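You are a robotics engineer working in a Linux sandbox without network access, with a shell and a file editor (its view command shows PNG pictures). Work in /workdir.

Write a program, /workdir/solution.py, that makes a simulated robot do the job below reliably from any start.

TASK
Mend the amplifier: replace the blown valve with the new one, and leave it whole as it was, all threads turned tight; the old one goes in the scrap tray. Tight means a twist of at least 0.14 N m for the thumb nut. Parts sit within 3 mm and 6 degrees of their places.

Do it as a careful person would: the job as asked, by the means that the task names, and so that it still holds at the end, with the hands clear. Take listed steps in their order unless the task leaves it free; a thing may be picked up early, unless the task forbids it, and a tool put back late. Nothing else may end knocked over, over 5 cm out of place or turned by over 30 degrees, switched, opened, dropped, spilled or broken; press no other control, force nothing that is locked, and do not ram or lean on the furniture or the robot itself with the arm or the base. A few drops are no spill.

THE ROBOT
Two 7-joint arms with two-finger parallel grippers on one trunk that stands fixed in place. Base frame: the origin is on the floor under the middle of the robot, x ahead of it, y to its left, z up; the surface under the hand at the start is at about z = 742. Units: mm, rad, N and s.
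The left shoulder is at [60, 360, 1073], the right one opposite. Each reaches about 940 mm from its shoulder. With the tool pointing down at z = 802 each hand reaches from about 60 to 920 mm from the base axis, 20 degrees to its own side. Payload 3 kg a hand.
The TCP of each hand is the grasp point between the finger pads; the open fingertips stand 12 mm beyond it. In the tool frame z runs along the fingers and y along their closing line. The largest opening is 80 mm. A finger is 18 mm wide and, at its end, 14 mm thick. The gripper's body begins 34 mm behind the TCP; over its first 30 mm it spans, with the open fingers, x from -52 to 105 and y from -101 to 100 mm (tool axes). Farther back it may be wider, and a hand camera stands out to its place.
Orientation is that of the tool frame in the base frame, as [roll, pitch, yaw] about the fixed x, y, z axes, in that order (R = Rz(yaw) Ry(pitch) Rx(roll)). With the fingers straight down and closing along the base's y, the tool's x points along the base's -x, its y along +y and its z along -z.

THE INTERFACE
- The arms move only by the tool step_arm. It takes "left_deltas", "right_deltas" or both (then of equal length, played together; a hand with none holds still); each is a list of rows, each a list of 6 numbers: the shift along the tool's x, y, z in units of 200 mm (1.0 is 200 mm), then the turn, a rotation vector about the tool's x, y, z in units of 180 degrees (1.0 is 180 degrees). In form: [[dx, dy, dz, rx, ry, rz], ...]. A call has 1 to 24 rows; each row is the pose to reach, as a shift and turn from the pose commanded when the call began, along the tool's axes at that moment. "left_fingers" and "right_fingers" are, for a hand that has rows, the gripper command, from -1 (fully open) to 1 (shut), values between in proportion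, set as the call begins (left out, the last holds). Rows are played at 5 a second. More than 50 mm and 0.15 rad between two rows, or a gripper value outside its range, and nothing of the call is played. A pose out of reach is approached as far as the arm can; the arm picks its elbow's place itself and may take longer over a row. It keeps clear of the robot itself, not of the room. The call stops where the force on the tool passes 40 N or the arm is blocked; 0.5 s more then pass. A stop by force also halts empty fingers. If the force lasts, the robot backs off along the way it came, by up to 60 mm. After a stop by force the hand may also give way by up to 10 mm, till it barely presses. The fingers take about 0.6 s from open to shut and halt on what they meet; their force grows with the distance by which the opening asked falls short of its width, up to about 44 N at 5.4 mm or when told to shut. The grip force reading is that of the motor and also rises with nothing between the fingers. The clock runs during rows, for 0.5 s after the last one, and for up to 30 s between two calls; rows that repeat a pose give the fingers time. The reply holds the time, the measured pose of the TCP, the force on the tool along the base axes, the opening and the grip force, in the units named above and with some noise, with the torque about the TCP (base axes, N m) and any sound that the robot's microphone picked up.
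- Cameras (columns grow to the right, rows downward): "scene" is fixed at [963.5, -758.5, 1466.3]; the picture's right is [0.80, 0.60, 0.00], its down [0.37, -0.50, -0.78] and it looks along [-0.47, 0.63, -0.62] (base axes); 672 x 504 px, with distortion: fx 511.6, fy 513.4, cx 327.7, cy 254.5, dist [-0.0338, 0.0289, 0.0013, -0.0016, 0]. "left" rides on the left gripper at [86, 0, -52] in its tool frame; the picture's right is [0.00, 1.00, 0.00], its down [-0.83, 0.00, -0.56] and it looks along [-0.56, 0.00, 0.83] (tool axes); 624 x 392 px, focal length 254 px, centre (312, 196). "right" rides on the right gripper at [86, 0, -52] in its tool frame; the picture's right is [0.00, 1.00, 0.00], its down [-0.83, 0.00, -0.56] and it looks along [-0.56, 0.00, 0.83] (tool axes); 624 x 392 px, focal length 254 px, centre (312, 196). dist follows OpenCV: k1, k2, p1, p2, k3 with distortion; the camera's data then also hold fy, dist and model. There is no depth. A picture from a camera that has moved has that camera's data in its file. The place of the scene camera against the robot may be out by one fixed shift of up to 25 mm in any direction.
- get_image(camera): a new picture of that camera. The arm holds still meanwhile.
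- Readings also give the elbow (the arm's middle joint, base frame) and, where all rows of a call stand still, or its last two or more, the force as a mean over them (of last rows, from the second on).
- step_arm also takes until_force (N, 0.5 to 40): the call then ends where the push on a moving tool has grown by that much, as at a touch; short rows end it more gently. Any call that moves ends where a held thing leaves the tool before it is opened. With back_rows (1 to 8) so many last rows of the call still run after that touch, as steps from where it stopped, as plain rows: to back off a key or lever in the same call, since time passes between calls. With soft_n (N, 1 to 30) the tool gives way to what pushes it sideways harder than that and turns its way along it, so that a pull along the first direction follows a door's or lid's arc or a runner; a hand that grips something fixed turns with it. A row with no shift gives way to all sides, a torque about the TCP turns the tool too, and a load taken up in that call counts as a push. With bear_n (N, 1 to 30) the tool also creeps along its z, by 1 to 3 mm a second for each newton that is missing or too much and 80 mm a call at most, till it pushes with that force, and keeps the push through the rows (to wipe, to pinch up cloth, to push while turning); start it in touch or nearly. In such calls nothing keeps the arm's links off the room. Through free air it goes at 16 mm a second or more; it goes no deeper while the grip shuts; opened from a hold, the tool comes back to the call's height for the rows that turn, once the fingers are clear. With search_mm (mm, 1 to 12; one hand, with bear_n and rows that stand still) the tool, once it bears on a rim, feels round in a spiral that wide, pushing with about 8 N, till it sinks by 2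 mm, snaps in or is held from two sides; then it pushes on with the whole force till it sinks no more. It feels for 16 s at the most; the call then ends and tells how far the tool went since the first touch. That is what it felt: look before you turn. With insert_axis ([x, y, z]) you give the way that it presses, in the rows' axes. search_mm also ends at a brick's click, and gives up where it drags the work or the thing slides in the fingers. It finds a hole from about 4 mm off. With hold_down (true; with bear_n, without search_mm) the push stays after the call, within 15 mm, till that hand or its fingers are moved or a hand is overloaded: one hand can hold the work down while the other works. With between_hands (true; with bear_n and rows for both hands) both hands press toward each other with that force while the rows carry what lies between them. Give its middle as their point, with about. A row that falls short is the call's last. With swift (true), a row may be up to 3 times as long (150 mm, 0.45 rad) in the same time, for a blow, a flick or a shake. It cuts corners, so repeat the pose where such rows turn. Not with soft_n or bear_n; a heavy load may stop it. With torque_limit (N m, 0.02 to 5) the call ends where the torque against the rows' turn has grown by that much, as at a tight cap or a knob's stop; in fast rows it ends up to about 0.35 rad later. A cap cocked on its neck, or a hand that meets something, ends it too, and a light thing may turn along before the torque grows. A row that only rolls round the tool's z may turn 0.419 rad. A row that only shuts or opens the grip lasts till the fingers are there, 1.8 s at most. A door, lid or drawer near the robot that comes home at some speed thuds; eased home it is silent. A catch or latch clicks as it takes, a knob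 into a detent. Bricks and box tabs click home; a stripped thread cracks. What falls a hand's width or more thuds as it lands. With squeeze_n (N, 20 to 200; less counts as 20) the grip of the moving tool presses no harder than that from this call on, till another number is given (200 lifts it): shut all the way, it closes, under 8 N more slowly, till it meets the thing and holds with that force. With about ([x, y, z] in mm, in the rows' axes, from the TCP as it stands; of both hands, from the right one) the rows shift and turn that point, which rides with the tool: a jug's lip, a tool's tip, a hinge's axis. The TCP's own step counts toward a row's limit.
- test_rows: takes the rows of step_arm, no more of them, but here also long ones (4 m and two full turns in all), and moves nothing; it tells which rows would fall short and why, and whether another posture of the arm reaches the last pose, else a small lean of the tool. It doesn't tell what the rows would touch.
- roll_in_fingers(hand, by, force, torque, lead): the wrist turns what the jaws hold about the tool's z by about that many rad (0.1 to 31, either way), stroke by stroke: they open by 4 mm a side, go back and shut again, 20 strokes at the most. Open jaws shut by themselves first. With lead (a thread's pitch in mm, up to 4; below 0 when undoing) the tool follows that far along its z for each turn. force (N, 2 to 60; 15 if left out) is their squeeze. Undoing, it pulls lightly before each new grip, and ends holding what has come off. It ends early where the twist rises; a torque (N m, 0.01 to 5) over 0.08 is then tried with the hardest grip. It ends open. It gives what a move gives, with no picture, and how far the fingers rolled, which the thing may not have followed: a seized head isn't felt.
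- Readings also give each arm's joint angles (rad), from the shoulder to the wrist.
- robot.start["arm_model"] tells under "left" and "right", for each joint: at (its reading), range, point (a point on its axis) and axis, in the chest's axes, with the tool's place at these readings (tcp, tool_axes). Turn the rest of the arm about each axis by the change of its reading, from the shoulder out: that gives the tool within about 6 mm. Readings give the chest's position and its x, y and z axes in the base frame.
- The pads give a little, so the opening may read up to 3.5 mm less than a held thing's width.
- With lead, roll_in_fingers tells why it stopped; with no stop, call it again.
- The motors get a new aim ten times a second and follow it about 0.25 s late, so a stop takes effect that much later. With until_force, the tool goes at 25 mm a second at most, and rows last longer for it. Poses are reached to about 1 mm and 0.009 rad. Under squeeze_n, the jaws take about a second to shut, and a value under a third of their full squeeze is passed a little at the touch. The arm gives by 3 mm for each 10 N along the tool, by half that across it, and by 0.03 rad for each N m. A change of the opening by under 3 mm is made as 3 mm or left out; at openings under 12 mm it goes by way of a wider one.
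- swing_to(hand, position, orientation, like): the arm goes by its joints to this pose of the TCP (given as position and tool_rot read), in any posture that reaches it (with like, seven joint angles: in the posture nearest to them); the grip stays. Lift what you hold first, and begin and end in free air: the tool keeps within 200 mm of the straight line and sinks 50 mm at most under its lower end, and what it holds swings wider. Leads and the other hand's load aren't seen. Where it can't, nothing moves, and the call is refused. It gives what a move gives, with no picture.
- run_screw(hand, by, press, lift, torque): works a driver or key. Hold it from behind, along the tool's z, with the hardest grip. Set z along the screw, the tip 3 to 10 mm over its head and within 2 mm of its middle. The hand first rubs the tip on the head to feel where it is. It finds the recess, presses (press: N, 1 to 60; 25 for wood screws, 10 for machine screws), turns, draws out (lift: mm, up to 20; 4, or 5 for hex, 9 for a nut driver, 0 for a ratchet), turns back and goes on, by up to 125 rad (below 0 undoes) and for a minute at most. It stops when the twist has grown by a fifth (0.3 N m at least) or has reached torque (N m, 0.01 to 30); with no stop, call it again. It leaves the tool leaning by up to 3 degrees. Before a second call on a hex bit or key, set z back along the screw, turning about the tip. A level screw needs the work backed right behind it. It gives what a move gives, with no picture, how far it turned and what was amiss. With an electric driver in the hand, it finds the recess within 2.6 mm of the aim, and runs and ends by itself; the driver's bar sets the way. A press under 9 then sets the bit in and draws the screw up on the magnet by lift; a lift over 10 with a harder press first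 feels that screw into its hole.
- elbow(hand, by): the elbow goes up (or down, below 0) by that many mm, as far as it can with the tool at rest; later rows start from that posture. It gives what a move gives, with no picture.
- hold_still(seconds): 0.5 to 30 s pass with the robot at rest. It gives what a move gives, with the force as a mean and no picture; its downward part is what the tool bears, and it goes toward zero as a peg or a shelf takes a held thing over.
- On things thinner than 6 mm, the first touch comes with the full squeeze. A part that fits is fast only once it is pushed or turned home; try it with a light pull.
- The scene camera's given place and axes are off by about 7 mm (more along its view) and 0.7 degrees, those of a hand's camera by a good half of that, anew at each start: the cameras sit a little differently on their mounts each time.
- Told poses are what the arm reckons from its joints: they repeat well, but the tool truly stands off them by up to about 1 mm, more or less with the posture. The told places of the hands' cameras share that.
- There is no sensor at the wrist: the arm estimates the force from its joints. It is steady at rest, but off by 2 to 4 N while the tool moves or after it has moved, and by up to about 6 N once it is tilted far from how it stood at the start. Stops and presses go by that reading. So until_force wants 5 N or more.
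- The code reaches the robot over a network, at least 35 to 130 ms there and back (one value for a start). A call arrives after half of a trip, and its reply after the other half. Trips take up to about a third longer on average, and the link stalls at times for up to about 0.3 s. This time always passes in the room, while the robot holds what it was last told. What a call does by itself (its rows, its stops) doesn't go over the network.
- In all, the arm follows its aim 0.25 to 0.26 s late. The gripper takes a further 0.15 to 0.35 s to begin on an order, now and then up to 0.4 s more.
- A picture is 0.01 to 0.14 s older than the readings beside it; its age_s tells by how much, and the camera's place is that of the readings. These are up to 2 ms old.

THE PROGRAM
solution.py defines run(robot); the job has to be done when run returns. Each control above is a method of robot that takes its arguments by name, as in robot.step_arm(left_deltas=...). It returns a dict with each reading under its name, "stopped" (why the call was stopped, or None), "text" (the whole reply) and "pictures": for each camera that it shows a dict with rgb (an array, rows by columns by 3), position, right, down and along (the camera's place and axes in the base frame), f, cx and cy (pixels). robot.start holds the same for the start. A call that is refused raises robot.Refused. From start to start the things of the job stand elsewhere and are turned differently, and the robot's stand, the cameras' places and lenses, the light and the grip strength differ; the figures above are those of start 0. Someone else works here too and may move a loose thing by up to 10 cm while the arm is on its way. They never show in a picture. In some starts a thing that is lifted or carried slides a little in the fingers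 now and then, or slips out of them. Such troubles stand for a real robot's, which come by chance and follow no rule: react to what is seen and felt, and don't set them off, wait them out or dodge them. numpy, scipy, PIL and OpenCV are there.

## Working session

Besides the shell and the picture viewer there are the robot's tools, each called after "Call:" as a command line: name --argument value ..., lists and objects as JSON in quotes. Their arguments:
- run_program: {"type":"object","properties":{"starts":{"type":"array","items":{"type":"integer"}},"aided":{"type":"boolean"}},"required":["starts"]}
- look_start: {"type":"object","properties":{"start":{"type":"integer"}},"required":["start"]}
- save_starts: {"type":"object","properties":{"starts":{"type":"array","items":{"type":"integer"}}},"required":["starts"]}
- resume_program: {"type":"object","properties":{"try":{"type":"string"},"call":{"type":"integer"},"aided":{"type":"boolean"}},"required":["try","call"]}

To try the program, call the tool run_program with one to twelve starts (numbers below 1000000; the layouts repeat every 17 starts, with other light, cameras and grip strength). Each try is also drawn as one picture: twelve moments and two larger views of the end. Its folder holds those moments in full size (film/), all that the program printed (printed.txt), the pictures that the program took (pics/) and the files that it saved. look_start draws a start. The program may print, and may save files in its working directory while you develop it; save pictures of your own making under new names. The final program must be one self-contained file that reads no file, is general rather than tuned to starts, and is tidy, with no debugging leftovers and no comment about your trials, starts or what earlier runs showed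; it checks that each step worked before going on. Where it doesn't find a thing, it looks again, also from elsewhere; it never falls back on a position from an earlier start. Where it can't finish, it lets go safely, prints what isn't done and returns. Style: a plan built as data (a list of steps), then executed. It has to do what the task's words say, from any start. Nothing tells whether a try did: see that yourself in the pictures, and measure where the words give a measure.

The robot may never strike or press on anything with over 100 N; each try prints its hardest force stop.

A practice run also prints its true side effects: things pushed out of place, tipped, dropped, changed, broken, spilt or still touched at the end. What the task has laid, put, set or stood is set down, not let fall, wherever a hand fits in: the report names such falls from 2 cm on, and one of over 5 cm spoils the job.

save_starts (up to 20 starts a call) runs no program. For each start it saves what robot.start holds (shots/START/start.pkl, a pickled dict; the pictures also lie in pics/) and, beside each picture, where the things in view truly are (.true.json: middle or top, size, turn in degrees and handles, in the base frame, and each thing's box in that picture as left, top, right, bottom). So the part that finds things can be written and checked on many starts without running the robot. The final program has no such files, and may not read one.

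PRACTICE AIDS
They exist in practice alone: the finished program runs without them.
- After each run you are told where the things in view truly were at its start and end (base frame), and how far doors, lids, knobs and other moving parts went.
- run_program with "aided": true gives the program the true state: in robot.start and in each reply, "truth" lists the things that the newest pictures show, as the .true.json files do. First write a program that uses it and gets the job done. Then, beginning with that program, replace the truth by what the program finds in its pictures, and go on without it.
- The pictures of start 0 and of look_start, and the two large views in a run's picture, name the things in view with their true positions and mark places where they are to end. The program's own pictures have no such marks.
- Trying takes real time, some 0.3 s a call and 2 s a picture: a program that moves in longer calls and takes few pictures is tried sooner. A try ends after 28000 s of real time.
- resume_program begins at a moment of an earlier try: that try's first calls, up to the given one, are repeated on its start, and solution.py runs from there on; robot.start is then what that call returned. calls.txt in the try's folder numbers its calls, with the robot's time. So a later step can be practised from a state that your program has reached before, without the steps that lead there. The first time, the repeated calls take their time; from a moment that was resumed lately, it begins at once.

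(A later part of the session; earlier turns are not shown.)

```bash
cd /workdir && cat src/b_see.py
```

```text
# ---------------------------------------------------------------------------------------------------- pictures

GLARE = 200  # a face that is brighter than this has lost its colour


class Camera:
    """A pinhole camera. fix is the shift and the turn, in its own axes, from its told place to its true one."""

    def __init__(self, data, fix):
        u, _, vt = np.linalg.svd(np.array([data["right"], data["down"], data["along"]], float).T)
        self.data = data
        self.axes = u @ vt @ turn(fix[3:])
        self.point = np.asarray(data["position"], float) + u @ vt @ fix[:3]
        self.focal, self.centre = data["f"], np.array([data["cx"], data["cy"]]) - 0.5

    def pixel(self, points):
        seen = (np.asarray(points, float) - self.point) @ self.axes
        return seen[..., :2] / np.maximum(seen[..., 2:], 1e-3) * self.focal + self.centre

    def ray(self, pixel):
        return self.axes @ np.append((pixel - self.centre) / self.focal, 1.0)

    def slide(self, point, z):
        """The point at height z that shows in the same place of the picture."""
        return self.point + (point - self.point) * (z - self.point[2]) / (point[..., 2:] - self.point[2])

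    def sample(self, image, points):
        pixel = np.clip(self.pixel(points), -9, 9999).astype(np.float32)
        return cv2.remap(image, pixel[..., 0], pixel[..., 1], cv2.INTER_LINEAR)


class View(Camera):
    """A picture, with maps (0 to 1) of the materials that it shows. gain takes out the camera's colour cast."""

    def __init__(self, data, fix, gain=1.0):
        super().__init__(data, fix)
        self.rgb = (data["rgb"] * gain).astype(np.float32)
        self.light = self.rgb.mean(2)
        r, g, b = cv2.split(np.log(cv2.GaussianBlur(self.rgb, (0, 0), 0.8) + 4))
        warm, yellow = r - g, g - b
        self.open = np.ones_like(self.light)
        self.open[int(self.centre[1] + 0.21 * self.focal):] = 0  # the rows that the hand's own fingers stand in
        self.green = self.open * ramp(warm, -0.15, -0.3) * ramp(yellow, 0.1, 0.2)
        red = self.open * ramp(warm - yellow, 0.3, 0.5)
        self.red = filled(red.copy())
        self.on_red = self.red - red
        self.plywood = self.open * ramp(yellow - warm, 0.02, 0.1) * ramp(warm, 0.04, 0.12) * ramp(yellow, 0.22, 0.32)
        self.table = self.open * ramp(np.hypot(warm - 0.35, (yellow - 0.32) * 0.8), 0.2, 0.14)
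        self.table *= ramp(yellow - warm, 0.17, 0.11)
        self.brass = ramp(yellow - warm, 0.33, 0.55) * ramp(warm, 0.0, 0.15)
        self.grey = ramp(np.hypot(warm - 0.03, yellow - 0.07), 0.4, 0.14)
        self.steel = self.open * self.grey
        self.dark = self.steel * ramp(self.light / np.median(self.light), 1.5, 0.95)
        shade = self.light / np.median(self.light / (1 + 0.6 * self.plywood - 0.25 * self.green))
        tan = self.open * ramp(yellow - warm, 0.06, 0.14) * ramp(np.abs(warm - 0.3), 0.2, 0.12) * ramp(shade, 1.5, 1.3)
        tan = cv2.morphologyEx(patches(tan * (1 - self.brass), 5), cv2.MORPH_CLOSE, np.ones((15, 15)))
        ends = ramp(shade, 0.7, 0.5) * ramp(warm, 0.05, 0.12) - patches(self.grey * ramp(shade, 1.0, 1.6), 7) / 2
        self.burnt = tan + (cv2.dilate(tan, np.ones((61, 61))) - tan) * ends  # a white dome counts below 0

    def shows(self, material, points):
        points = np.asarray(points, float)
        return self.sample(getattr(self, material), points.reshape(len(points), -1, 3)).reshape(points.shape[:-1])

    def blank(self, material, corners):
        """Wipe the body with these corners out of a material's map."""
        if np.all((corners - self.point) @ self.axes[:, 2] > 10):
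            cv2.fillConvexPoly(getattr(self, material), cv2.convexHull(self.pixel(corners).astype(np.int32)), 0)

    def balance(self):
        """The gain that gives the green mat its usual colour."""
        mat = self.rgb[self.green > 0.9]
        if len(mat) < 3000:
            return 1.0
        r, g, b = np.median(mat, 0) + 4
        return np.clip([math.exp(-0.48) * g / r, 1.0, math.exp(-0.37) * g / b], 0.85, 1.18)


def patches(image, size):
    """The map without what is thinner than so many pixels."""
    return cv2.morphologyEx(image, cv2.MORPH_OPEN, np.ones((size, size)))


def filled(image):
    """The map with the hollows of its blobs filled in."""
    for outline in cv2.findContours((image > 0.5).astype(np.uint8), cv2.RETR_EXTERNAL, cv2.CHAIN_APPROX_SIMPLE)[0]:
        cv2.fillConvexPoly(image, cv2.convexHull(outline), 1.0)
    return image


def read(image, pixels):
    return map_coordinates(image, [pixels[..., 1], pixels[..., 0]], order=1, mode="nearest")


def likeness(patch, pattern, mask=None):
    score = cv2.matchTemplate(patch, pattern, cv2.TM_CCOEFF_NORMED, mask=mask)
    return np.where(np.abs(score) <= 1.01, score, 0)


def summit(score):
    """Where a map is highest, in cells from its middle, and its value there."""
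    i, j = np.unravel_index(score.argmax(), score.shape)
    if not (0 < i < score.shape[0] - 1 and 0 < j < score.shape[1] - 1):
        return np.zeros(3), 0.0
    di, dj = ((a - c) / (2 * (a - 2 * b + c) - 1e-9) for a, b, c in (score[i - 1:i + 2, j], score[i, j - 1:j + 2]))
    return np.array([i + di - score.shape[0] // 2, j + dj - score.shape[1] // 2, 0.0]), float(score[i, j])


def best(fits):
    """The pair (place, score) with the highest score."""
    return max(fits, key=lambda fit: fit[1])


def find_mark(view, place, mark, reach, cell=0.25, image=None):
    """Look round place for a mark (radius, drawing) on a level face. Gives its place and the correlation."""
    radius, drawing = mark
    x, y, _ = np.moveaxis(grid(0, radius, cell), -1, 0)
    blur = 0.7 * norm(place.point - view.point) / view.focal / cell
    pattern = cv2.GaussianBlur(drawing(x, y).astype(np.float32), (0, 0), blur)
    patch = view.sample(view.light if image is None else image,
                        grid(place.point, round(radius / cell) * cell + reach, cell, place.yaw))
    shift, score = summit(likeness(patch, pattern, (np.hypot(x, y) <= radius).astype(np.float32)))
    return Place(place(shift * cell), place.yaw), score


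DOTS = np.array([0 * X] + [13.0 * heading(math.pi / 8 + k * math.pi / 4) for k in range(8)])
ONE_DOT = 4.5, lambda x, y: np.hypot(x, y) > 2.25
ALL_DOTS = 19.0, lambda x, y: sum(np.hypot(x - a, y - b) < 2.25 for a, b, _ in DOTS) == 0
NEAR_DOTS = 13.0, lambda x, y: ALL_DOTS[1](x - 6, y)
NUT_HOLE = 8.0, lambda x, y: np.hypot(x, y) > 3.0
TRIANGLE = 11.0, lambda x, y: (y > -3.67) & (np.abs(x) < (7.33 - y) / 2)


def nut_shape(x, y, z):
    return (np.abs(z) < NUT_HEIGHT / 2) & (np.hypot(x, y) < np.where(z > -2.5, 11, 7.5))


def valve_shape(x, y, z, pins=0.6, base=1.0, glass=0.3, anode=0.9, dome=0.8):
    along, out = z + VALVE_LENGTH / 2, np.hypot(x, y)
    bulb = np.hypot(np.maximum(along - (VALVE_LENGTH - GLASS_RADIUS), 0), out) < GLASS_RADIUS
    return np.select([(along > 2) & (along <= BASE_FROM) & (out < 9),
                      (along > BASE_FROM) & (along <= BASE_TO) & (out < BASE_RADIUS),
                      (along > 39) & (along < 70) & (out < 8),
                      (along > 73) & bulb,
                      (along > BASE_TO) & bulb], [pins, base, anode, dome, glass])


def blown_shape(x, y, z):
    return valve_shape(x, y, z - 2, pins=0.4, base=0.8, glass=1.0, anode=1.0, dome=-0.6)


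def cage_shape(x, y, z):
    under, inside = CAGE_HEIGHT / 2 - z, (np.abs(z) < CAGE_HEIGHT / 2) & (np.hypot(x, y) < CAGE_WIDTH / 2)
    strap = (np.abs(under - 19) < 4.5) & (np.abs(x) < 10) & (np.abs(y) < 73)
    return np.maximum(inside * np.where(under < 22, 1.0, 0.5), strap)


def tray_shape(x, y, _):
    return np.hypot(np.maximum(np.abs(x) - 50, 0), np.maximum(np.abs(y) - 32.5, 0)) < 10


# A kind of loose thing: the material map that shows it, its half sizes, the radius of the room that it needs, its
# density in that map, and the ways that it can rest, each a tilt with the range of turns that look different.
Kind = namedtuple("Kind", "name material half room shape stances")
NUT = Kind("thumb nut", "brass", (11, 11, 6.5), 17, nut_shape, [(UPRIGHT, 0), (LYING, 360)])
NEW_VALVE = Kind("new valve", "dark", (16, 16, 44.5), 45, valve_shape, [(LYING, 360)])
OLD_VALVE = Kind("blown valve", "burnt", (16, 16, 44.5), 45, blown_shape, [(LYING, 360), (UPRIGHT, 0)])
CAGE = Kind("cage", "steel", (23, 73, 48), 28, cage_shape, [(UPRIGHT, 180), (LYING, 360)])
TRAY = Kind("scrap tray", "red", (60, 42.5, 12), 70, tray_shape, [(UPRIGHT, 180)])


def half_sizes(kind, tilt):
    return np.array(kind.half[::-1] if abs(tilt - LYING) < 0.7 else kind.half)


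def find_solid(views, kind, place, reach, cell):
    """Shift place, by up to reach, to where the part's outline fits the views best. Also gives the correlation."""
    half, scores = half_sizes(kind, place.tilt), []
    for view in views:
        slant = place.local(view.point)
        slant = slant / slant[2]
        size = np.round((half[:2] + np.abs(slant[:2]) * half[2] + 6) / cell) * cell
        layers = grid(0, size, cell) + slant * half[2] * np.linspace(-0.98, 0.98, 13)[:, None, None, None]
        density = kind.shape(*np.moveaxis(layers @ turn(Y * place.tilt), -1, 0)).astype(np.float32)
        pattern = np.where(density.min(0) < 0, density.min(0), density.max(0))
        patch = view.shows(kind.material, grid(place.point, size + round(reach / cell) * cell, cell, place.yaw))
        scores.append(likeness(patch, cv2.GaussianBlur(pattern, (0, 0), 1.0)))
        if pattern.min() < 0:  # no fit without the dome
            dome = np.minimum(pattern, 0)
            scores[-1] *= ramp(cv2.matchTemplate(patch, dome / dome.sum(), cv2.TM_CCORR), 0.1, -0.15)
    shift, score = summit(np.sort(scores, 0)[len(views) // 3:].mean(0))  # something may hide it in one view of three
    return Place(place(shift * cell), place.yaw, place.tilt), score


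def fit_part(views, kind, point, floor, raised=(0.0,)):
    """The part's middle and stance near point, resting on floor or so much over it. Also gives the correlation."""
    cell, fits = min(kind.half[0] / 8, 2.0), []
    for (tilt, spread), up in itertools.product(kind.stances, raised):
        middle = level(point, floor + up + half_sizes(kind, tilt)[2])
        rough, _ = best(find_solid(views, kind, Place(middle, yaw, tilt), 15 * cell, cell)
                        for yaw in np.radians(range(0, spread + 1, 12)))
        place, score = best(find_solid(views, kind, Place(rough.point, rough.yaw + more, tilt), 3 * cell, cell / 2)
                            for more in np.radians(range(-10, 11, 2) if spread else [0]))
        fits.append((place, score - 0.002 * up))
    return best(fits)


def peaks(image, radius, count):
    """The cells of the strongest blobs of about this radius."""
    image = cv2.GaussianBlur(image, (0, 0), radius / 1.5)
    for _ in range(count):
        cell = np.unravel_index(image.argmax(), image.shape)
        if image[cell] < 0.15:
            return
        yield cell
        cv2.circle(image, (int(cell[1]), int(cell[0])), int(2 * radius), 0, -1)


def pad_edges():
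    """Points on the outline of the open finger pads in the tool frame, with each edge's direction and outer side."""
    near, far, root, tip, back = 7.1, -12.7, -3.4, 11.1, 51.0
    edges = (([near, 44, tip], [near, back - 1.5, tip], Z), ([near, back, tip - 3], [near, back, root + 3], Y),
             ([near - 3, back, root], [far + 3, back, root], Y), ([far, back - 1.5, root], [far, 44, root], -X))
    rows = []
    for side in (1, -1):
        for edge in edges:
            a, b, outward = np.array(edge) * [1, side, 1]
            rows += [(a + (b - a) * t, unit(b - a), outward) for t in np.linspace(0, 1, 6)]
    return np.moveaxis(np.array(rows), 1, 0)


def fit_pads(mount):
    """The fix of a hand's camera, from a picture of the open fingers that gives its place in the tool frame."""
    view, (points, along, outward) = View(mount, np.zeros(6)), pad_edges()
    middle = view.pixel(points)
    tangent = view.pixel(points + along) - middle
    across = tangent[:, ::-1] * [1, -1] / norm(tangent)[:, None]
    across *= np.sign(((view.pixel(points + outward) - middle) * across).sum(1))[:, None]
    shift, image = np.zeros(3), np.log(view.light + 8)
    for reach, step, gap in ((16, 1.0, 2.5), (1, 0.25, 1.5)):
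        line = np.arange(-reach, reach + step / 2, step)
        shifts = shift + np.stack(np.meshgrid(line, line, line), -1).reshape(-1, 3)
        pixels, side = view.pixel(points[::2] - (shifts @ view.axes.T)[:, None]), across[::2] * gap
        shift = shifts[np.clip(read(image, pixels + side) - read(image, pixels - side), -0.3, 0.6).mean(1).argmax()]
    pixels, steps = view.pixel(points - view.axes @ shift), np.arange(-3.5, 3.6, 0.25)
    profile = read(view.light, pixels[:, None] + steps[:, None] * across[:, None])
    rise, clear = np.maximum(np.diff(profile), 0) ** 2, profile[:, -1] > profile[:, 0] * 1.3
    edges = pixels + across * (rise @ (steps[1:] - 0.125) / (rise.sum(1) + 1e-9))[:, None]

    def misfit(fix):
        off = ((Camera(mount, fix).pixel(points) - edges) * across).sum(1)
        return np.r_[off * clear / 1.2, fix / [4, 4, 4, 0.006, 0.006, 0.006]]

    return least_squares(misfit, np.r_[shift, 0, 0, 0], loss="soft_l1", x_scale="jac").x


def find_amp(view):
    """The amplifier's rough place, from its brass posts, grey deck, dark transformers and key mark; or None."""
    cell, margin, centre, half = 3.0, 70, np.array([760.0, view.point[1], 0.0]), np.array([240.0, 450.0])

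    def layer(image, z):
        return view.sample(image, grid(level(centre, z), half + margin * cell, cell))

    posts = np.mean([layer(view.brass, z) for z in (820, 835, 850, 865)], 0)
    posts -= cv2.blur(posts, (13, 13))
    clues = [(posts, 2.0, [(POST, 0), (-POST, 0)]),
             (layer(view.grey, DECK), 1.0, [(x, -56) for x in (-50, -10, 30, 72)] + [(72, -20), (-30, -30)]),
             (layer(view.dark, 845), 0.5, [(-150, 25), (-150, -35)]),
             (layer(view.grey, DECK), -0.5, [(105, -50), (105, 0), (105, 40)])]
    found = []
    for yaw in np.radians(np.arange(-180, 1, 3)):
        total = 0
        for image, weight, spots in clues:
            for spot in spots:
                i, j = margin + np.round(turn(Z * yaw)[:2, :2] @ spot / cell).astype(int)
                total = total + weight / len(spots) * image[i:i - 2 * margin, j:j - 2 * margin]
        cells = np.unravel_index(total.argmax(), total.shape)
        found.append((total.max(), Place(centre + np.r_[np.array(cells) * cell - half, 0], yaw)))
    for score, amp in sorted(found, key=lambda item: -item[0])[:5]:
        mark, match = find_mark(view, Place(amp(KEY_MARK), amp.yaw), TRIANGLE, 20, 0.5)
        if score > 1.2 and match > 0.65:
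            turned = [Place(Place(mark.point, amp.yaw + more)(-KEY_MARK), amp.yaw + more)
                      for more in np.radians(np.arange(-12, 12.1, 0.5))]
            shafts = np.array([[side * POST, 0, z] for side in (1, -1) for z in range(805, 880, 5)])
            brass = cv2.GaussianBlur(view.brass, (0, 0), 2)
            return max(turned, key=lambda place: read(brass, view.pixel(place(shafts))).mean())
    return None


def find_dots(view, place, reach):
    """The dots on the cage's top near place, allowing for a camera that is nearer or farther than told."""
    return best(find_mark(view, Place(view.slide(place.point, place.point[2] + up), place.yaw), ALL_DOTS, reach, 0.5)
                for up in (0, -4, 4))


def amp_sightings(view, amp):
    """Pairs of a point of the closed amplifier and its pixel."""
    top, score = find_dots(view, Place(amp(Z * CAGE_TOP), amp.yaw), 16)
    if score < 0.7:
        return []
    marks = [(dot + Z * CAGE_TOP, ONE_DOT, 2, 0.75, view.light) for dot in DOTS]
    marks += [(X * side * POST + Z * NUT_TOP, NUT_HOLE, 8, 0.9, view.rgb[..., 0].copy()) for side in (1, -1)]
    marks += [(KEY_MARK, TRIANGLE, 8, 0.8, view.light)]
    pairs = []
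    for point, mark, reach, least, image in marks:
        place, score = find_mark(view, Place(top(point - Z * CAGE_TOP), amp.yaw), mark, reach, image=image)
        if score > least:
            pairs.append((point, view.pixel(place.point)))
    return pairs


def fit_amp(sightings, amp, fix):
    """Refine the amplifier's place and the camera's fix by [(picture, pairs)]. Also gives the misfit in pixels."""
    def misfit(x):
        place = Place([x[6], x[7], 0], x[8])
        off = [Camera(data, x[:6]).pixel(place([p for p, _ in pairs])) - [q for _, q in pairs]
               for data, pairs in sightings if pairs]
        return np.r_[np.concatenate(off).ravel() / 0.4, (x[:6] - fix) / [2, 2, 2, 0.006, 0.006, 0.006]]

    fit = least_squares(misfit, np.r_[fix, amp.point[:2], amp.yaw], loss="soft_l1", x_scale="jac")
    count = 2 * sum(len(pairs) for _, pairs in sightings)
    return Place([*fit.x[6:8], 0], fit.x[8]), fit.x[:6], 0.4 * math.sqrt(np.mean(fit.fun[:count] ** 2))


def fit_nut(view, point, reach=8):
    """The top of a nut that lies flat near point. If it is upside down, its hub shows on the face round the hole."""
    hole, match = find_mark(view, Place(point), NUT_HOLE, reach, image=view.rgb[..., 0].copy())
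    near_side = bearing(view.point - hole.point) + np.radians(range(-45, 46, 15))
    face = hole([[out * heading(angle) for out in np.arange(4.5, 9.6, 0.5)] for angle in near_side])
    light = view.sample(view.light, face) + 8
    uneven = np.median(np.abs(np.log(light / np.median(light, 1, keepdims=True))).max(1))
    brass = np.maximum(view.shows("brass", face), light > GLARE).mean() > 0.5
    return Place(hole.point, 0.0, UPSIDE_DOWN if uneven > 0.11 else UPRIGHT), match * brass


def fit_cage(view, point):
    """The top of the cage standing near point, turned across its strap one way or the other."""
    top, score = best(find_mark(view, Place(point, yaw), ALL_DOTS, 30, 0.5) for yaw in np.radians(range(0, 45, 5)))
    arm = np.array([[x, y, STRAP - CAGE_TOP] for y in (-54, -46, -38, 38, 46, 54) for x in (-5, 0, 5)])
    beside = np.array([[x, y, STRAP - CAGE_TOP] for y in (-66, -54, 54, 66) for x in (-14, 14)])
    grey = cv2.GaussianBlur(view.grey, (0, 0), 1.5)
    turned = [Place(top.point, top.yaw + k * math.pi / 4 + more)
              for k in range(4) for more in np.radians(np.arange(-5, 5.1, 0.5))]
    return max(turned, key=lambda place: read(grey, view.pixel(place(arm))).mean()
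               - read(grey, view.pixel(place(beside))).mean()), score


def align(views, fits):
    """Shift the views till their fits of one thing agree: the camera's error turns with the hand. Gives the point."""
    good = [(view, place.point) for view, (place, score) in zip(views, fits) if score > 0.5]
    rows, seen = [[0, 0, 0.2, 0], [0, 0, 0, 0.2]], [0, 0]
    for view, point in good or [(views[0], fits[0][0].point)]:
        x, y, _ = unit((point - view.point) * FLAT)
        rows, seen = rows + [[1, 0, x, -y], [0, 1, y, x]], seen + list(point[:2])
    common = np.r_[np.linalg.lstsq(np.array(rows), np.array(seen), rcond=None)[0][:2], fits[0][0].point[2]]
    for view, point in good:
        view.point = view.point + common - point
    return common


def fit_loose(views, kind, point, floor, raised):
    """The middle and stance of a part near point, from three close views. Also gives the correlation."""
    place, _ = fit_part(views, kind, point, floor, raised)
    floor = place.point[2] - half_sizes(kind, place.tilt)[2]
    if kind in (NUT, CAGE):
        top = level(place.point, floor + 2 * kind.half[2])
        fits = [fit_nut(view, top) if kind is NUT else fit_cage(view, top) for view in views]
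        good = [fit for fit in fits if fit[1] > 0.75]
        if len(good) > 1:
            tilt = UPSIDE_DOWN if sum(face.tilt == UPSIDE_DOWN for face, _ in good) > len(good) / 2 else UPRIGHT
            return Place(align(views, fits) - Z * kind.half[2], best(good)[0].yaw, tilt), best(good)[1]
        kind = kind._replace(stances=[(LYING, 360)])
        place, _ = fit_part(views, kind, place.point, floor)
    point = align(views, [find_solid([view], kind, place, 10, 1.0) for view in views])
    return fit_part(views, kind, point, floor)


def fit_held_cage(view, top):
    """How far the cage's top stands above and is turned from top. The fingers centre it, but let it slide and turn."""
    dots, score = find_mark(view, Place(top(-6 * X), top.yaw), NEAR_DOTS, 18, 0.5)
    if score < 0.55:
        raise Trouble("I cannot make out the cage in the fingers")
    camera, seen = top.local(view.point), top.local(dots.point)
    above = camera[2] * (seen[0] + 6) / (seen[0] - camera[0])
    middle = view.slide(dots.point, top.point[2] + above) + 6 * top.axes[0]
    sides = np.array([[[x, side * (10 + out), STRAP - CAGE_TOP] for x in range(-68, -40) for side in (1, -1)]
                      for out in (-0.6, 0.6)])
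    turns = np.radians(np.arange(-10, 10.1, 0.1))
    steps = [norm(np.diff(np.log(view.sample(view.rgb, Place(middle, top.yaw + more)(sides)) + 10), axis=0))
             for more in turns]
    sharpness = np.sqrt(np.percentile(np.reshape(steps, (len(turns), -1, 2)), 35, axis=1)).sum(1)
    return above, turns[np.convolve(sharpness, np.hanning(9), "same").argmax()]


class Landmarks:
    """Patches of the amplifier's deck from one picture, by which later pictures tell how far it has moved."""

    SPOTS = np.array([KEY_MARK, [80, -62, DECK], [12, -70, DECK], [-28, -70, DECK], [-70, -70, DECK],
                      [-125, -55, DECK], [-180, -62, DECK]])
    HALF, CELL = 13, 0.5

    def __init__(self, view, amp):
        self.patches = [view.sample(view.light, grid(amp(spot), self.HALF, self.CELL, amp.yaw)) for spot in self.SPOTS]

    def follow(self, view, amp, reach=9):
        """The amplifier's place now, or None if it is not near amp."""
        pairs = []
        for spot, patch in zip(self.SPOTS, self.patches):
            area = view.sample(view.light, grid(amp(spot), self.HALF + reach, self.CELL, amp.yaw))
            shift, score = summit(likeness(area, patch))
            if score > 0.8:
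                pairs.append((spot, amp(spot + shift * self.CELL)))
        if len(pairs) < 3:
            return None
        spots, seen = np.moveaxis(np.array(pairs), 1, 0)
        fit = least_squares(lambda x: (Place([x[0], x[1], 0], x[2])(spots) - seen)[:, :2].ravel(),
                            np.r_[amp.point[:2], amp.yaw], loss="soft_l1", f_scale=0.15, x_scale="jac")
        return Place([*fit.x[:2], 0], fit.x[2]) if np.median(np.abs(fit.fun)) < 0.5 else None


class Stripe:
    """The white stripe on the base of a valve whose spigot is near tip and whose top lies along axis."""

    def __init__(self, view, tip, axis):
        towards = view.point - tip - axis * ((view.point - tip) @ axis)
        front, across = unit(towards), np.cross(axis, unit(towards))
        image = np.log(cv2.GaussianBlur(view.light, (0, 0), 0.6) + 10)

        def skin(angle, along, aside, radius=BASE_RADIUS):
            out = np.cos(angle)[..., None] * front + np.sin(angle)[..., None] * across
            return read(image, view.pixel(tip + axis * along[..., None] + across * aside[..., None] + radius * out))

        edge = math.acos(BASE_RADIUS / norm(towards))
        asides = np.arange(-5, 5.01, 0.1)
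        aside, along, angle = np.meshgrid(asides, np.arange(18.0, 30.1), [-edge, edge], indexing="ij")
        step = skin(angle, along, aside, BASE_RADIUS + 0.8) - skin(angle, along, aside, BASE_RADIUS - 0.8)
        self.aside = asides[(np.median(step, 1).sum(1) - 0.08 * asides ** 2).argmax()]

        angles, alongs = np.radians(np.arange(-88, 89.0)), np.arange(4, 44.1, 0.5)
        angle, along = np.meshgrid(angles, alongs, indexing="ij")
        flat = skin(angle, along, np.array(self.aside))
        ridge = flat[16:-16] - np.maximum(flat[:-32], flat[32:])
        ridge = cv2.blur(ridge, (1, 7))
        line = np.sort(np.lib.stride_tricks.sliding_window_view(ridge, 27, axis=1), axis=2)[..., :20].mean(2)
        i, j = np.unravel_index(line.argmax(), line.shape)
        self.score = float(line[i, j])
        near = slice(max(i - 8, 0), i + 9)
        weight = np.maximum(line[near, j] - self.score / 2, 1e-9)
        self.angle = float(angles[16:-16][near] @ weight / weight.sum())
        self.direction = math.cos(self.angle) * front + math.sin(self.angle) * across
        weight = np.maximum(line[i] - self.score * 0.7, 1e-9)
        self.along = float(alongs[13:-13] @ weight / weight.sum()) - (BASE_FROM + BASE_TO) / 2
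        self.offset = across * self.aside


class Bench:
    """The mat, the job board on it, the leaflets behind it, and the bare surfaces that the first pictures show."""

    CELL, MIDDLE, HALF = 3.0, np.array([540.0, -150.0, 0.0]), np.array([360.0, 840.0])

    def __init__(self, views, chassis):
        self.views = views
        self.points = grid(self.MIDDLE, self.HALF, self.CELL)
        self.mat = self.sheet(self.seen("green", level(self.points, MAT)), 150, MAT)
        if self.mat is None or self.mat.half.min() < 100:
            raise Trouble("I cannot see the mat")
        plywood = self.seen("plywood", level(self.points, BOARD)) & (self.mat.depth(self.points) > 3)
        self.board = self.sheet(plywood, 1500, BOARD)
        self.back = self.mat.corners()[:, 0].max()
        ys, beside = np.arange(-900.0, 900.0, 5.0), chassis.corners()[:, 1]
        hidden = ys[~self.seen("table", [[self.back + 30, y, TABLE] for y in ys])]
        self.gap = (min(hidden[hidden < beside.min() - 5].max(initial=-900) + 15, beside.min()),
                    max(hidden[hidden > beside.max() + 5].min(initial=900) - 15, beside.max()))

    def seen(self, material, points):
        return np.max([view.shows(material, points) for view in self.views], 0) > 0.5

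    def bare(self, points, views):
        """Whether any of the views shows the bench's own surface behind each point."""
        shown = []
        for view in views:
            on_board = self.board is not None and self.board.depth(view.slide(points, BOARD)) > -8
            shown += [view.shows("green", points), view.shows("table", points)]
            shown += [view.shows("plywood", points) * on_board]
        return np.max(shown, 0) > 0.5

    def was_bare(self, place):
        points = grid(place.point * FLAT, 9, 3.0)
        return self.bare(points + Z * self.height(points)[..., None], self.views).mean() > 0.8

    def sheet(self, mask, least, z):
        """The rectangle round the blobs of mask that have at least so many cells; or None."""
        mask = cv2.morphologyEx(mask.astype(np.uint8), cv2.MORPH_OPEN, np.ones((5, 5), np.uint8))
        _, labels, stats, _ = cv2.connectedComponentsWithStats(mask, connectivity=4)
        points = self.points[(mask > 0) & (stats[labels, cv2.CC_STAT_AREA] >= least)]
        if len(points) == 0:
            return None
        middle, size, angle = cv2.minAreaRect(points[:, :2].astype(np.float32))
        return Block([*middle, z], math.radians(angle), np.array(size) / 2)

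    def height(self, points):
        on_board = self.board is not None and self.board.depth(points) > 0
        return np.where(on_board, BOARD, np.where(self.mat.depth(points) > 0, MAT, TABLE))

    def room(self):
        """For each cell: how far it is to the edge of its own surface, and to anything that is not bare."""
        height, bare = self.height(self.points), 0
        edge = np.min([np.abs(sheet.depth(self.points)) for sheet in (self.mat, self.board) if sheet], 0)
        for view in self.views:
            shown = [(view.shows(material, level(self.points, z)) > 0.5) & (height == z)
                     for material, z in (("table", TABLE), ("green", MAT), ("plywood", BOARD))]
            bare = bare | cv2.erode(np.any(shown + [edge < 9], 0).astype(np.uint8), np.ones((5, 5), np.uint8))
        return edge - 4, (cv2.distanceTransform(np.pad(bare, 1), cv2.DIST_L2, 5)[1:-1, 1:-1] + 1) * self.CELL

    def empty(self, points, views):
        """Whether bare surface shows behind each point, or it is higher than the things that may stand there."""
        highest = np.where(self.mat.depth(points) > -10, BOARD + 2 * BASE_RADIUS + 3, TALLEST)
        return self.bare(points, views) | (points[..., 2] > highest)

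    def before_leaflets(self, points):
        """Whether each point keeps clear of the leaflets, which lean back from just behind the mat."""
        x, y, z = np.moveaxis(points, -1, 0)
        return (x < self.back + 0.45 * (z - TABLE)) | ((self.gap[0] < y) & (y < self.gap[1])) | (z > 1020)

    def lay(self, place):
        """The place of a lying valve, sloping as the surfaces under it make it."""
        along = np.arange(BASE_FROM, VALVE_LENGTH - GLASS_RADIUS)
        least = np.where(along <= BASE_TO, 0, GLASS_RADIUS - BASE_RADIUS) - self.height(place.point)
        along, slopes = along - VALVE_LENGTH / 2, np.linspace(-0.3, 0.3, 61)
        rests = (least + self.height(place(np.outer(along, X))) - slopes[:, None] * along).max(1)
        return Place(place(Z * rests.min()), place.yaw, LYING - math.atan(slopes[rests.argmin()]))
```

```bash
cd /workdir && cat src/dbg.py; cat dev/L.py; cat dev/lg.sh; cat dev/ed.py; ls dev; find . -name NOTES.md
```

```text
# ---------------------------------------------------------------- development logging only
import pickle, traceback, base64, zlib, functools
np.set_printoptions(precision=1, suppress=True, linewidth=220)
LOG = open('log.txt', 'w', buffering=1)
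_print = print
def print(*a, **k):
    _print(*a, **k, file=LOG)
    if str(a[0]).startswith(('Stopped', 'The amp', 'Trouble')): _print(str(a[0])[:120])
class Spy:
    def __init__(s, robot):
        s.r, s.start, s.Refused, s.calls, s.pics, s.truth, s.clock = robot, robot.start, robot.Refused, 0, 0, {}, 0
        s.elbow = -99; s.seen = set(); s.note(robot.start)
    def once(s, key):
        new = key is not None and key not in s.seen; s.seen.add(key); return new
    def note(s, o):
        for name in {t['name'] for t in o.get('truth', [])}:
            s.truth[name] = [t for t in o['truth'] if t['name'] == name and 'centre' in t]
        s.fresh = {t['name'] for t in o.get('truth', [])}
    def __getattr__(s, name):
        f = getattr(s.r, name)
        def call(**k):
            o = f(**k); s.calls += 1
            if name == 'test_rows':
                if 'every row' not in o['text']: print(f'      [{s.calls}] TEST', o['text'][:160].replace('\n', ' | '))
                return o
            s.clock = o.get('clock', s.clock)
            if name == 'swing_to': print(f'      [{s.calls}] SWING', k['hand'], o[k['hand'] + '_joint angles'], o[k['hand'] + '_position'])
            for h in ('left', 'right'):
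                q, e = o.get(h + '_joint angles'), o.get(h + '_elbow')
                if q and (abs(q[2]) > 1.2 or e[2] < 1120) and s.calls > s.elbow + 25:
                    s.elbow = s.calls; print(f'      [{s.calls}] ELBOW', h, e, q, o[h + '_position'])
            if name == 'get_image':
                s.pics += 1; s.note(o)
                pickle.dump(dict(o, pictures={c: dict(p, rgb=None) for c, p in o['pictures'].items()}), open(f'm{s.pics:03d}.pkl', 'wb'))
            for l in o['text'].split('\n'):
                if 'heard' in l: print(f'      [{s.calls}] {l}')
            if o.get('stopped') and 'as much as was asked' not in o['stopped'] and 'torque_limit' not in k: print(f'      [{s.calls}] STOP', o['stopped'][:200])
            extra = [l for l in o['text'].split('\n') if any(w in l for w in ('short', 'slid', 'slip', 'left the', 'reach'))]
            if extra and not o.get('stopped'): print(f'      [{s.calls}] NOTE', ' | '.join(extra)[:300])
            return o
        return call
def TT(name, near=None):
    ts = SPY.truth.get(name, [])
    if near is not None and ts: ts = [min(ts, key=lambda t: norm(np.array(t['centre']) - near))]
    return [(t['centre'], t['yaw'], t['tilt']) for t in ts] if name in SPY.fresh else '-'
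def fmt(v):
    if isinstance(v, Place): return f'<{v.point} {math.degrees(v.yaw):.1f}' + (f' t{math.degrees(v.tilt):.0f}>' if v.tilt else '>')
    if isinstance(v, (tuple, list)): return '(' + ', '.join(fmt(x) for x in v) + ')'
    if isinstance(v, (float, np.floating)): return f'{v:.2f}'
    if isinstance(v, Stripe): return f'<stripe sc {v.score:.2f} ang {math.degrees(v.angle):.0f} aside {v.aside:.1f} along {v.along:.1f}>'
    if isinstance(v, Arm): return v.name
    return str(v)
def watch(owner, name, say):
    f = owner[name] if isinstance(owner, dict) else getattr(owner, name)
    @functools.wraps(f)
    def g(*a, **k):
        r = f(*a, **k); t = say(r, *a, **k)
        if t: print(f'    [{SPY.calls} p{SPY.pics}] {name}: {t}')
        return r
    if isinstance(owner, dict): owner[name] = g
    else: setattr(owner, name, g)
def st(a): return f'{a.name[0]} {a.measured()[0]} d{a.measured()[0] - a.point} F{a.reading("force")} w{a.reading("grip_width")}/{a.reading("finger_force")}'
G = globals()
exec(open('/workdir/src/dbg_watch.py').read()) if False else None
#WATCH
def truth_now():
    for c in ('scene', 'left', 'right'): SPY.get_image(camera=c)
    print('      truth', {n: [(t['centre'], t['yaw'], t['tilt']) for t in SPY.truth.get(n, [])] for n in ('thumb nut', 'valve cage', 'new valve', 'blown valve', 'scrap tray')})
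_run = run
def run(robot):
    global SPY
    SPY = Spy(robot); pickle.dump({k: v for k, v in robot.start.items() if k != 'pictures'}, open('start.pkl', 'wb'))
    for i, step in enumerate(PLAN):
        def wrapped(job, *a, step=step, i=i):
            global JOB; JOB = job
            print(f'{i} {step.name} (call {SPY.calls}, pic {SPY.pics}, t {SPY.clock}) q2 {job.left.reading("joint angles")[2]} {job.right.reading("joint angles")[2]}')
            try: return step.action(job, *a)
            except Exception as e:
                print('   !!', type(e).__name__, e, '|', ' < '.join(f'{f.name}:{f.lineno}' for f in traceback.extract_tb(e.__traceback__)[::-1][:7] if f.name != 'g'))
                for arm in (job.left, job.right): print('     ', st(arm), arm.reading('joint angles'))
                truth_now()
                raise
        PLAN[i] = step._replace(action=wrapped)
    _run(SPY)
    print('END', SPY.calls, SPY.pics, SPY.clock)
import glob,pickle,json,sys,os,re
for f in sorted(glob.glob('/workdir/src/[a-z]_*.py')): exec(compile(open(f).read(),f,'exec'))
from ds import sheet,T
from PIL import Image
np.set_printoptions(precision=2,suppress=True,linewidth=200)
def rd(run,s): return glob.glob(f'/workdir/runs/{int(run):03d}_start{s}')[0]
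def pic(run,s,k):
    d=rd(run,s); o=pickle.load(open(f'{d}/m{k:03d}.pkl','rb')); (c,p),=o['pictures'].items()
    fs=sorted((f for f in glob.glob(d+'/pics/*.png') if not os.path.basename(f).startswith('000_')),key=lambda f:int(os.path.basename(f).split('_')[0]))
    p['rgb']=np.array(Image.open(fs[k-1]).convert('RGB')); assert c in fs[k-1]; return p,o
def npics(run,s): return len(glob.glob(rd(run,s)+'/m*.pkl'))
def show(items,cols=3,scale=.8,gam=.8):
    sheet([255*(pic(*i)[0]['rgb']/255.)**gam for i in items],cols,scale=scale,names=items)
if __name__=='__main__':
    show([tuple(int(x) for x in a.split(':')) for a in sys.argv[3:]],int(sys.argv[1]),float(sys.argv[2]))
def pads_of(run,s,h):
    d=rd(run,s); j=json.load(open(f'{d}/pics/000_{h}.json')); j={k:(np.array(v) if isinstance(v,list) else v) for k,v in j.items()}
    j['rgb']=np.array(Image.open(f'{d}/pics/000_{h}.png').convert('RGB'))
    st=pickle.load(open(d+'/start.pkl','rb')) if os.path.exists(d+'/start.pkl') else __import__('ds').start(s)
    p=np.array(st[h+'_position']); R=Rotation.from_euler('xyz',st[h+'_tool_rot']).as_matrix()
    return __import__('types').SimpleNamespace(fix=fit_pads(dict(j,position=(j['position']-p)@R,right=j['right']@R,down=j['down']@R,along=j['along']@R)))
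#!/bin/bash
# lg.sh RUN pattern : grep the logs of a run
for d in $(ls -d /workdir/runs/$1_start* | sort -V); do echo "== $(basename $d)"; grep -E "$2" $d/log.txt | sed -e 's/ cage \[.*//' | cut -c1-${3:-210}; done
def sub(p,pairs,new=None):
    if new is not None: pairs=[(pairs,new)]
    s=open(p).read()
    for a,b in pairs:
        assert s.count(a)==1,(a,s.count(a))
        s=s.replace(a,b)
    open(p,'w').write(s)
def between(p,a,b,new):
    s=open(p).read(); i=s.index(a); j=s.index(b,i+1) if b else len(s)
    open(p,'w').write(s[:i]+new+s[j:])
L.py
b1.py
b2.py
b3.py
b4.py
c1.py
c2.py
cal.pkl
cov.py
ds.py
e1.py
e10.py
e11.py
e12.py
e2.py
e3.py
e4.py
e5.py
e6.py
e7.py
e8.py
e9.py
ed.py
feat.py
fix.pkl
fix2.pkl
geo.py
h0.py
h1.py
ik.py
layouts.txt
lg.sh
lib0.py
lib1.py
m1.py
m2.py
mkh.sh
mont.py
nuts.pkl
o1.py
o2.py
o3.py
o4.py
o5.py
obs.pkl
p1.py
p2.py
padfix.pkl
pads.py
r1.py
r10.py
r11.py
r12.py
r13.py
r14.py
r15.py
r16.py
r2.py
r3.py
r4.py
r5.py
r6.py
r7.py
r8.py
r9.py
show.py
t1.py
t2.py
t3.py
t4.py
t5.py
t6.py
t7.py
th.sh
x1.py
x2.py
x3.py
x4.py
x5.py
./NOTES.md
```

```bash
cd /workdir; cat dev/layouts.txt | cut -c1-250 | head -40
```

```text
[[765.0, 165.0], [756.0, 161.0], [754.0, 33.0], [793.0, 145.0], [785.0, 164.0], [747.0, 50.0], [760.0, 212.0], [786.0, -107.0], [779.0, 173.0], [777.0, -51.0], [740.0, 276.0], [718.0, -27.0], [716.0, -4.0], [770.0, -71.0], [747.0, -21.0], [722.0, 250
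```

```bash
cd /workdir && tail -40 runs/039_start10/log.txt | cut -c1-330
```

```text
    [253 p32] take: r [ 632.5 -135.4  759. ] d[-0.1 -0.1 -0.2] F[-2.8, 1.9, 1.2] w21.2/24.1
    [254 p32] parking: <[ 630. -135.  742.] 171.5>
    [258 p32] lower: 0.2 r [ 625.6 -134.7  757.1] d[-0.4 -0.3  0. ] F[-1.4, 1.1, -0.2] w21.2/24.5
      [262] ELBOW right [333.1, -525.0, 1143.0] [-0.799, 1.396, 1.754, 1.965, -1.518, 1.623, -3.644] [619.0, -124.7, 1000.1]
      [262] NOTE right hand out of reach, approached as far as the arm can: row 16 (row 16: joint 7 at its end (1 is at the shoulder); short by 1.0 mm and 0.14 rad)
      [268] STOP stopped in row 14 (right hand): the arm was blocked; the commanded pose is now the measured one
   !! Trouble the right hand was stopped in row 14 (right hand): the arm was blocked; the commanded pose is now the measured one | play:781 < move:805 < travel:853 < withdraw:861 < use:1117 < view_of:1146 < examine:1188
      l [ 379.7  470.  1100.1] d[-0.3  0.   0.1] F[1.2, -0.2, -0.2] w45.1/0.0 [-0.028, -0.714, -0.265, 2.625, -0.178, 1.22, -0.171]
      r [ 266.6 -244.4 1023.7] d[0. 0. 0.] F[-0.7, 1.4, -0.2] w32.2/0.0 [-1.772, 1.536, 2.423, 3.039, -0.904, 1.587, 1.168]
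      truth {'thumb nut': [([742.0, 288.0, 893.0], -67.0, 0), ([628.0, -135.0, 748.0], 151.0, 0)], 'valve cage': [([766.0, 231.0, 856.0], -67.0, 0)], 'new valve': [([398.0, -292.0, 765.0], 57.0, 92)], 'blown valve': [([766.0, 231.0, 842.0], -67.0, 0)], 'scrap tray': [([359.0, -142.0, 762.0], -136.0, 0)]}
Trouble while I tried to regain: the right hand was stopped in row 14 (right hand): the arm was blocked; the commanded pose is now the measured one.
8 regain (call 273, pic 36, t 423.9) q2 -0.258 2.424
      [274] STOP stopped in row 2 (right hand): the arm was blocked; the commanded pose is now the measured one
   !! Trouble the right hand was stopped in row 2 (right hand): the arm was blocked; the commanded pose is now the measured one | play:781 < move:805 < travel:853 < withdraw:861 < use:1112 < look_at_amp:1423 < track_amp:1453
      l [ 380.8  469.5 1100.4] d[ 0.8 -0.5  0.4] F[1.2, -0.3, 0.2] w59.1/0.0 [-0.028, -0.712, -0.258, 2.623, -0.176, 1.223, -0.162]
      r [ 266.3 -245.3 1024. ] d[0. 0. 0.] F[-0.4, 0.7, -0.6] w46.2/0.1 [-1.773, 1.538, 2.423, 3.037, -0.904, 1.59, 1.161]
      truth {'thumb nut': [([742.0, 288.0, 893.0], -67.0, 0), ([628.0, -135.0, 748.0], 151.0, 0)], 'valve cage': [([766.0, 231.0, 856.0], -67.0, 0)], 'new valve': [([398.0, -292.0, 765.0], 57.0, 92)], 'blown valve': [([766.0, 231.0, 842.0], -67.0, 0)], 'scrap tray': [([359.0, -142.0, 762.0], -136.0, 0)]}
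Trouble while I tried to regain: the right hand was stopped in row 2 (right hand): the arm was blocked; the commanded pose is now the measured one.
8 regain (call 279, pic 39, t 427.2) q2 -0.26 2.423
      [280] STOP stopped in row 2 (right hand): the arm was blocked; the commanded pose is now the measured one
   !! Trouble the right hand was stopped in row 2 (right hand): the arm was blocked; the commanded pose is now the measured one | play:781 < move:805 < travel:853 < withdraw:861 < use:1112 < look_at_amp:1423 < track_amp:1453
      l [ 380.4  469.8 1100.2] d[ 0.4 -0.2  0.2] F[0.5, -0.3, 0.1] w73.1/0.1 [-0.028, -0.712, -0.26, 2.623, -0.176, 1.223, -0.164]
      r [ 267.7 -247.7 1024.1] d[0. 0. 0.] F[-1.9, -0.8, -1.9] w60.2/0.0 [-1.775, 1.546, 2.416, 3.037, -0.913, 1.602, 1.154]
      truth {'thumb nut': [([742.0, 288.0, 893.0], -67.0, 0), ([628.0, -135.0, 748.0], 151.0, 0)], 'valve cage': [([766.0, 231.0, 856.0], -67.0, 0)], 'new valve': [([398.0, -292.0, 765.0], 57.0, 92)], 'blown valve': [([766.0, 231.0, 842.0], -67.0, 0)], 'scrap tray': [([359.0, -142.0, 762.0], -136.0, 0)]}
Trouble while I tried to regain: the right hand was stopped in row 2 (right hand): the arm was blocked; the commanded pose is now the measured one.
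      [285] STOP stopped in row 1 (right hand): the arm was blocked (forearm on something outside); the commanded pose is now the measured one
Trouble while I tried to get clear: the right hand was stopped in row 1 (right hand): the arm was blocked (forearm on something outside); the commanded pose is now the measured one.
      [286] STOP stopped in row 1 (right hand): the arm was blocked (forearm on something outside); the commanded pose is now the measured one
Trouble while I tried to get clear: the left hand was stopped in row 1 (right hand): the arm was blocked (forearm on something outside); the commanded pose is now the measured one.
      [287] STOP stopped in row 1 (right hand): the arm was blocked (forearm on something outside); the commanded pose is now the measured one
Trouble while I tried to get clear: the left hand was stopped in row 1 (right hand): the arm was blocked (forearm on something outside); the commanded pose is now the measured one.
      [288] ELBOW right [50.0, -678.9, 1140.8] [-1.773, 1.55, 2.416, 3.04, -0.918, 1.62, 1.145] [267.3, -251.0, 1021.8]
      [288] STOP stopped in row 1 (right hand): the arm was blocked (forearm on something outside); the commanded pose is now the measured one
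Trouble while I tried to let go: the left hand was stopped in row 1 (right hand): the arm was blocked (forearm on something outside); the commanded pose is now the measured one.
      [289] STOP stopped in row 1 (right hand): the arm was blocked (forearm on something outside); the commanded pose is now the measured one
Trouble while I tried to let go: the left hand was stopped in row 1 (right hand): the arm was blocked (forearm on something outside); the commanded pose is now the measured one.
      [290] STOP stopped in row 1 (right hand): the arm was blocked (forearm on something outside); the commanded pose is now the measured one
Trouble while I tried to let go: the left hand was stopped in row 1 (right hand): the arm was blocked (forearm on something outside); the commanded pose is now the measured one.
Stopped. Not done: regain; throw; regain; throw; regain; throw; regain; throw; regain; throw; regain; throw; regain; throw; regain.
END 290 42 447.1
```

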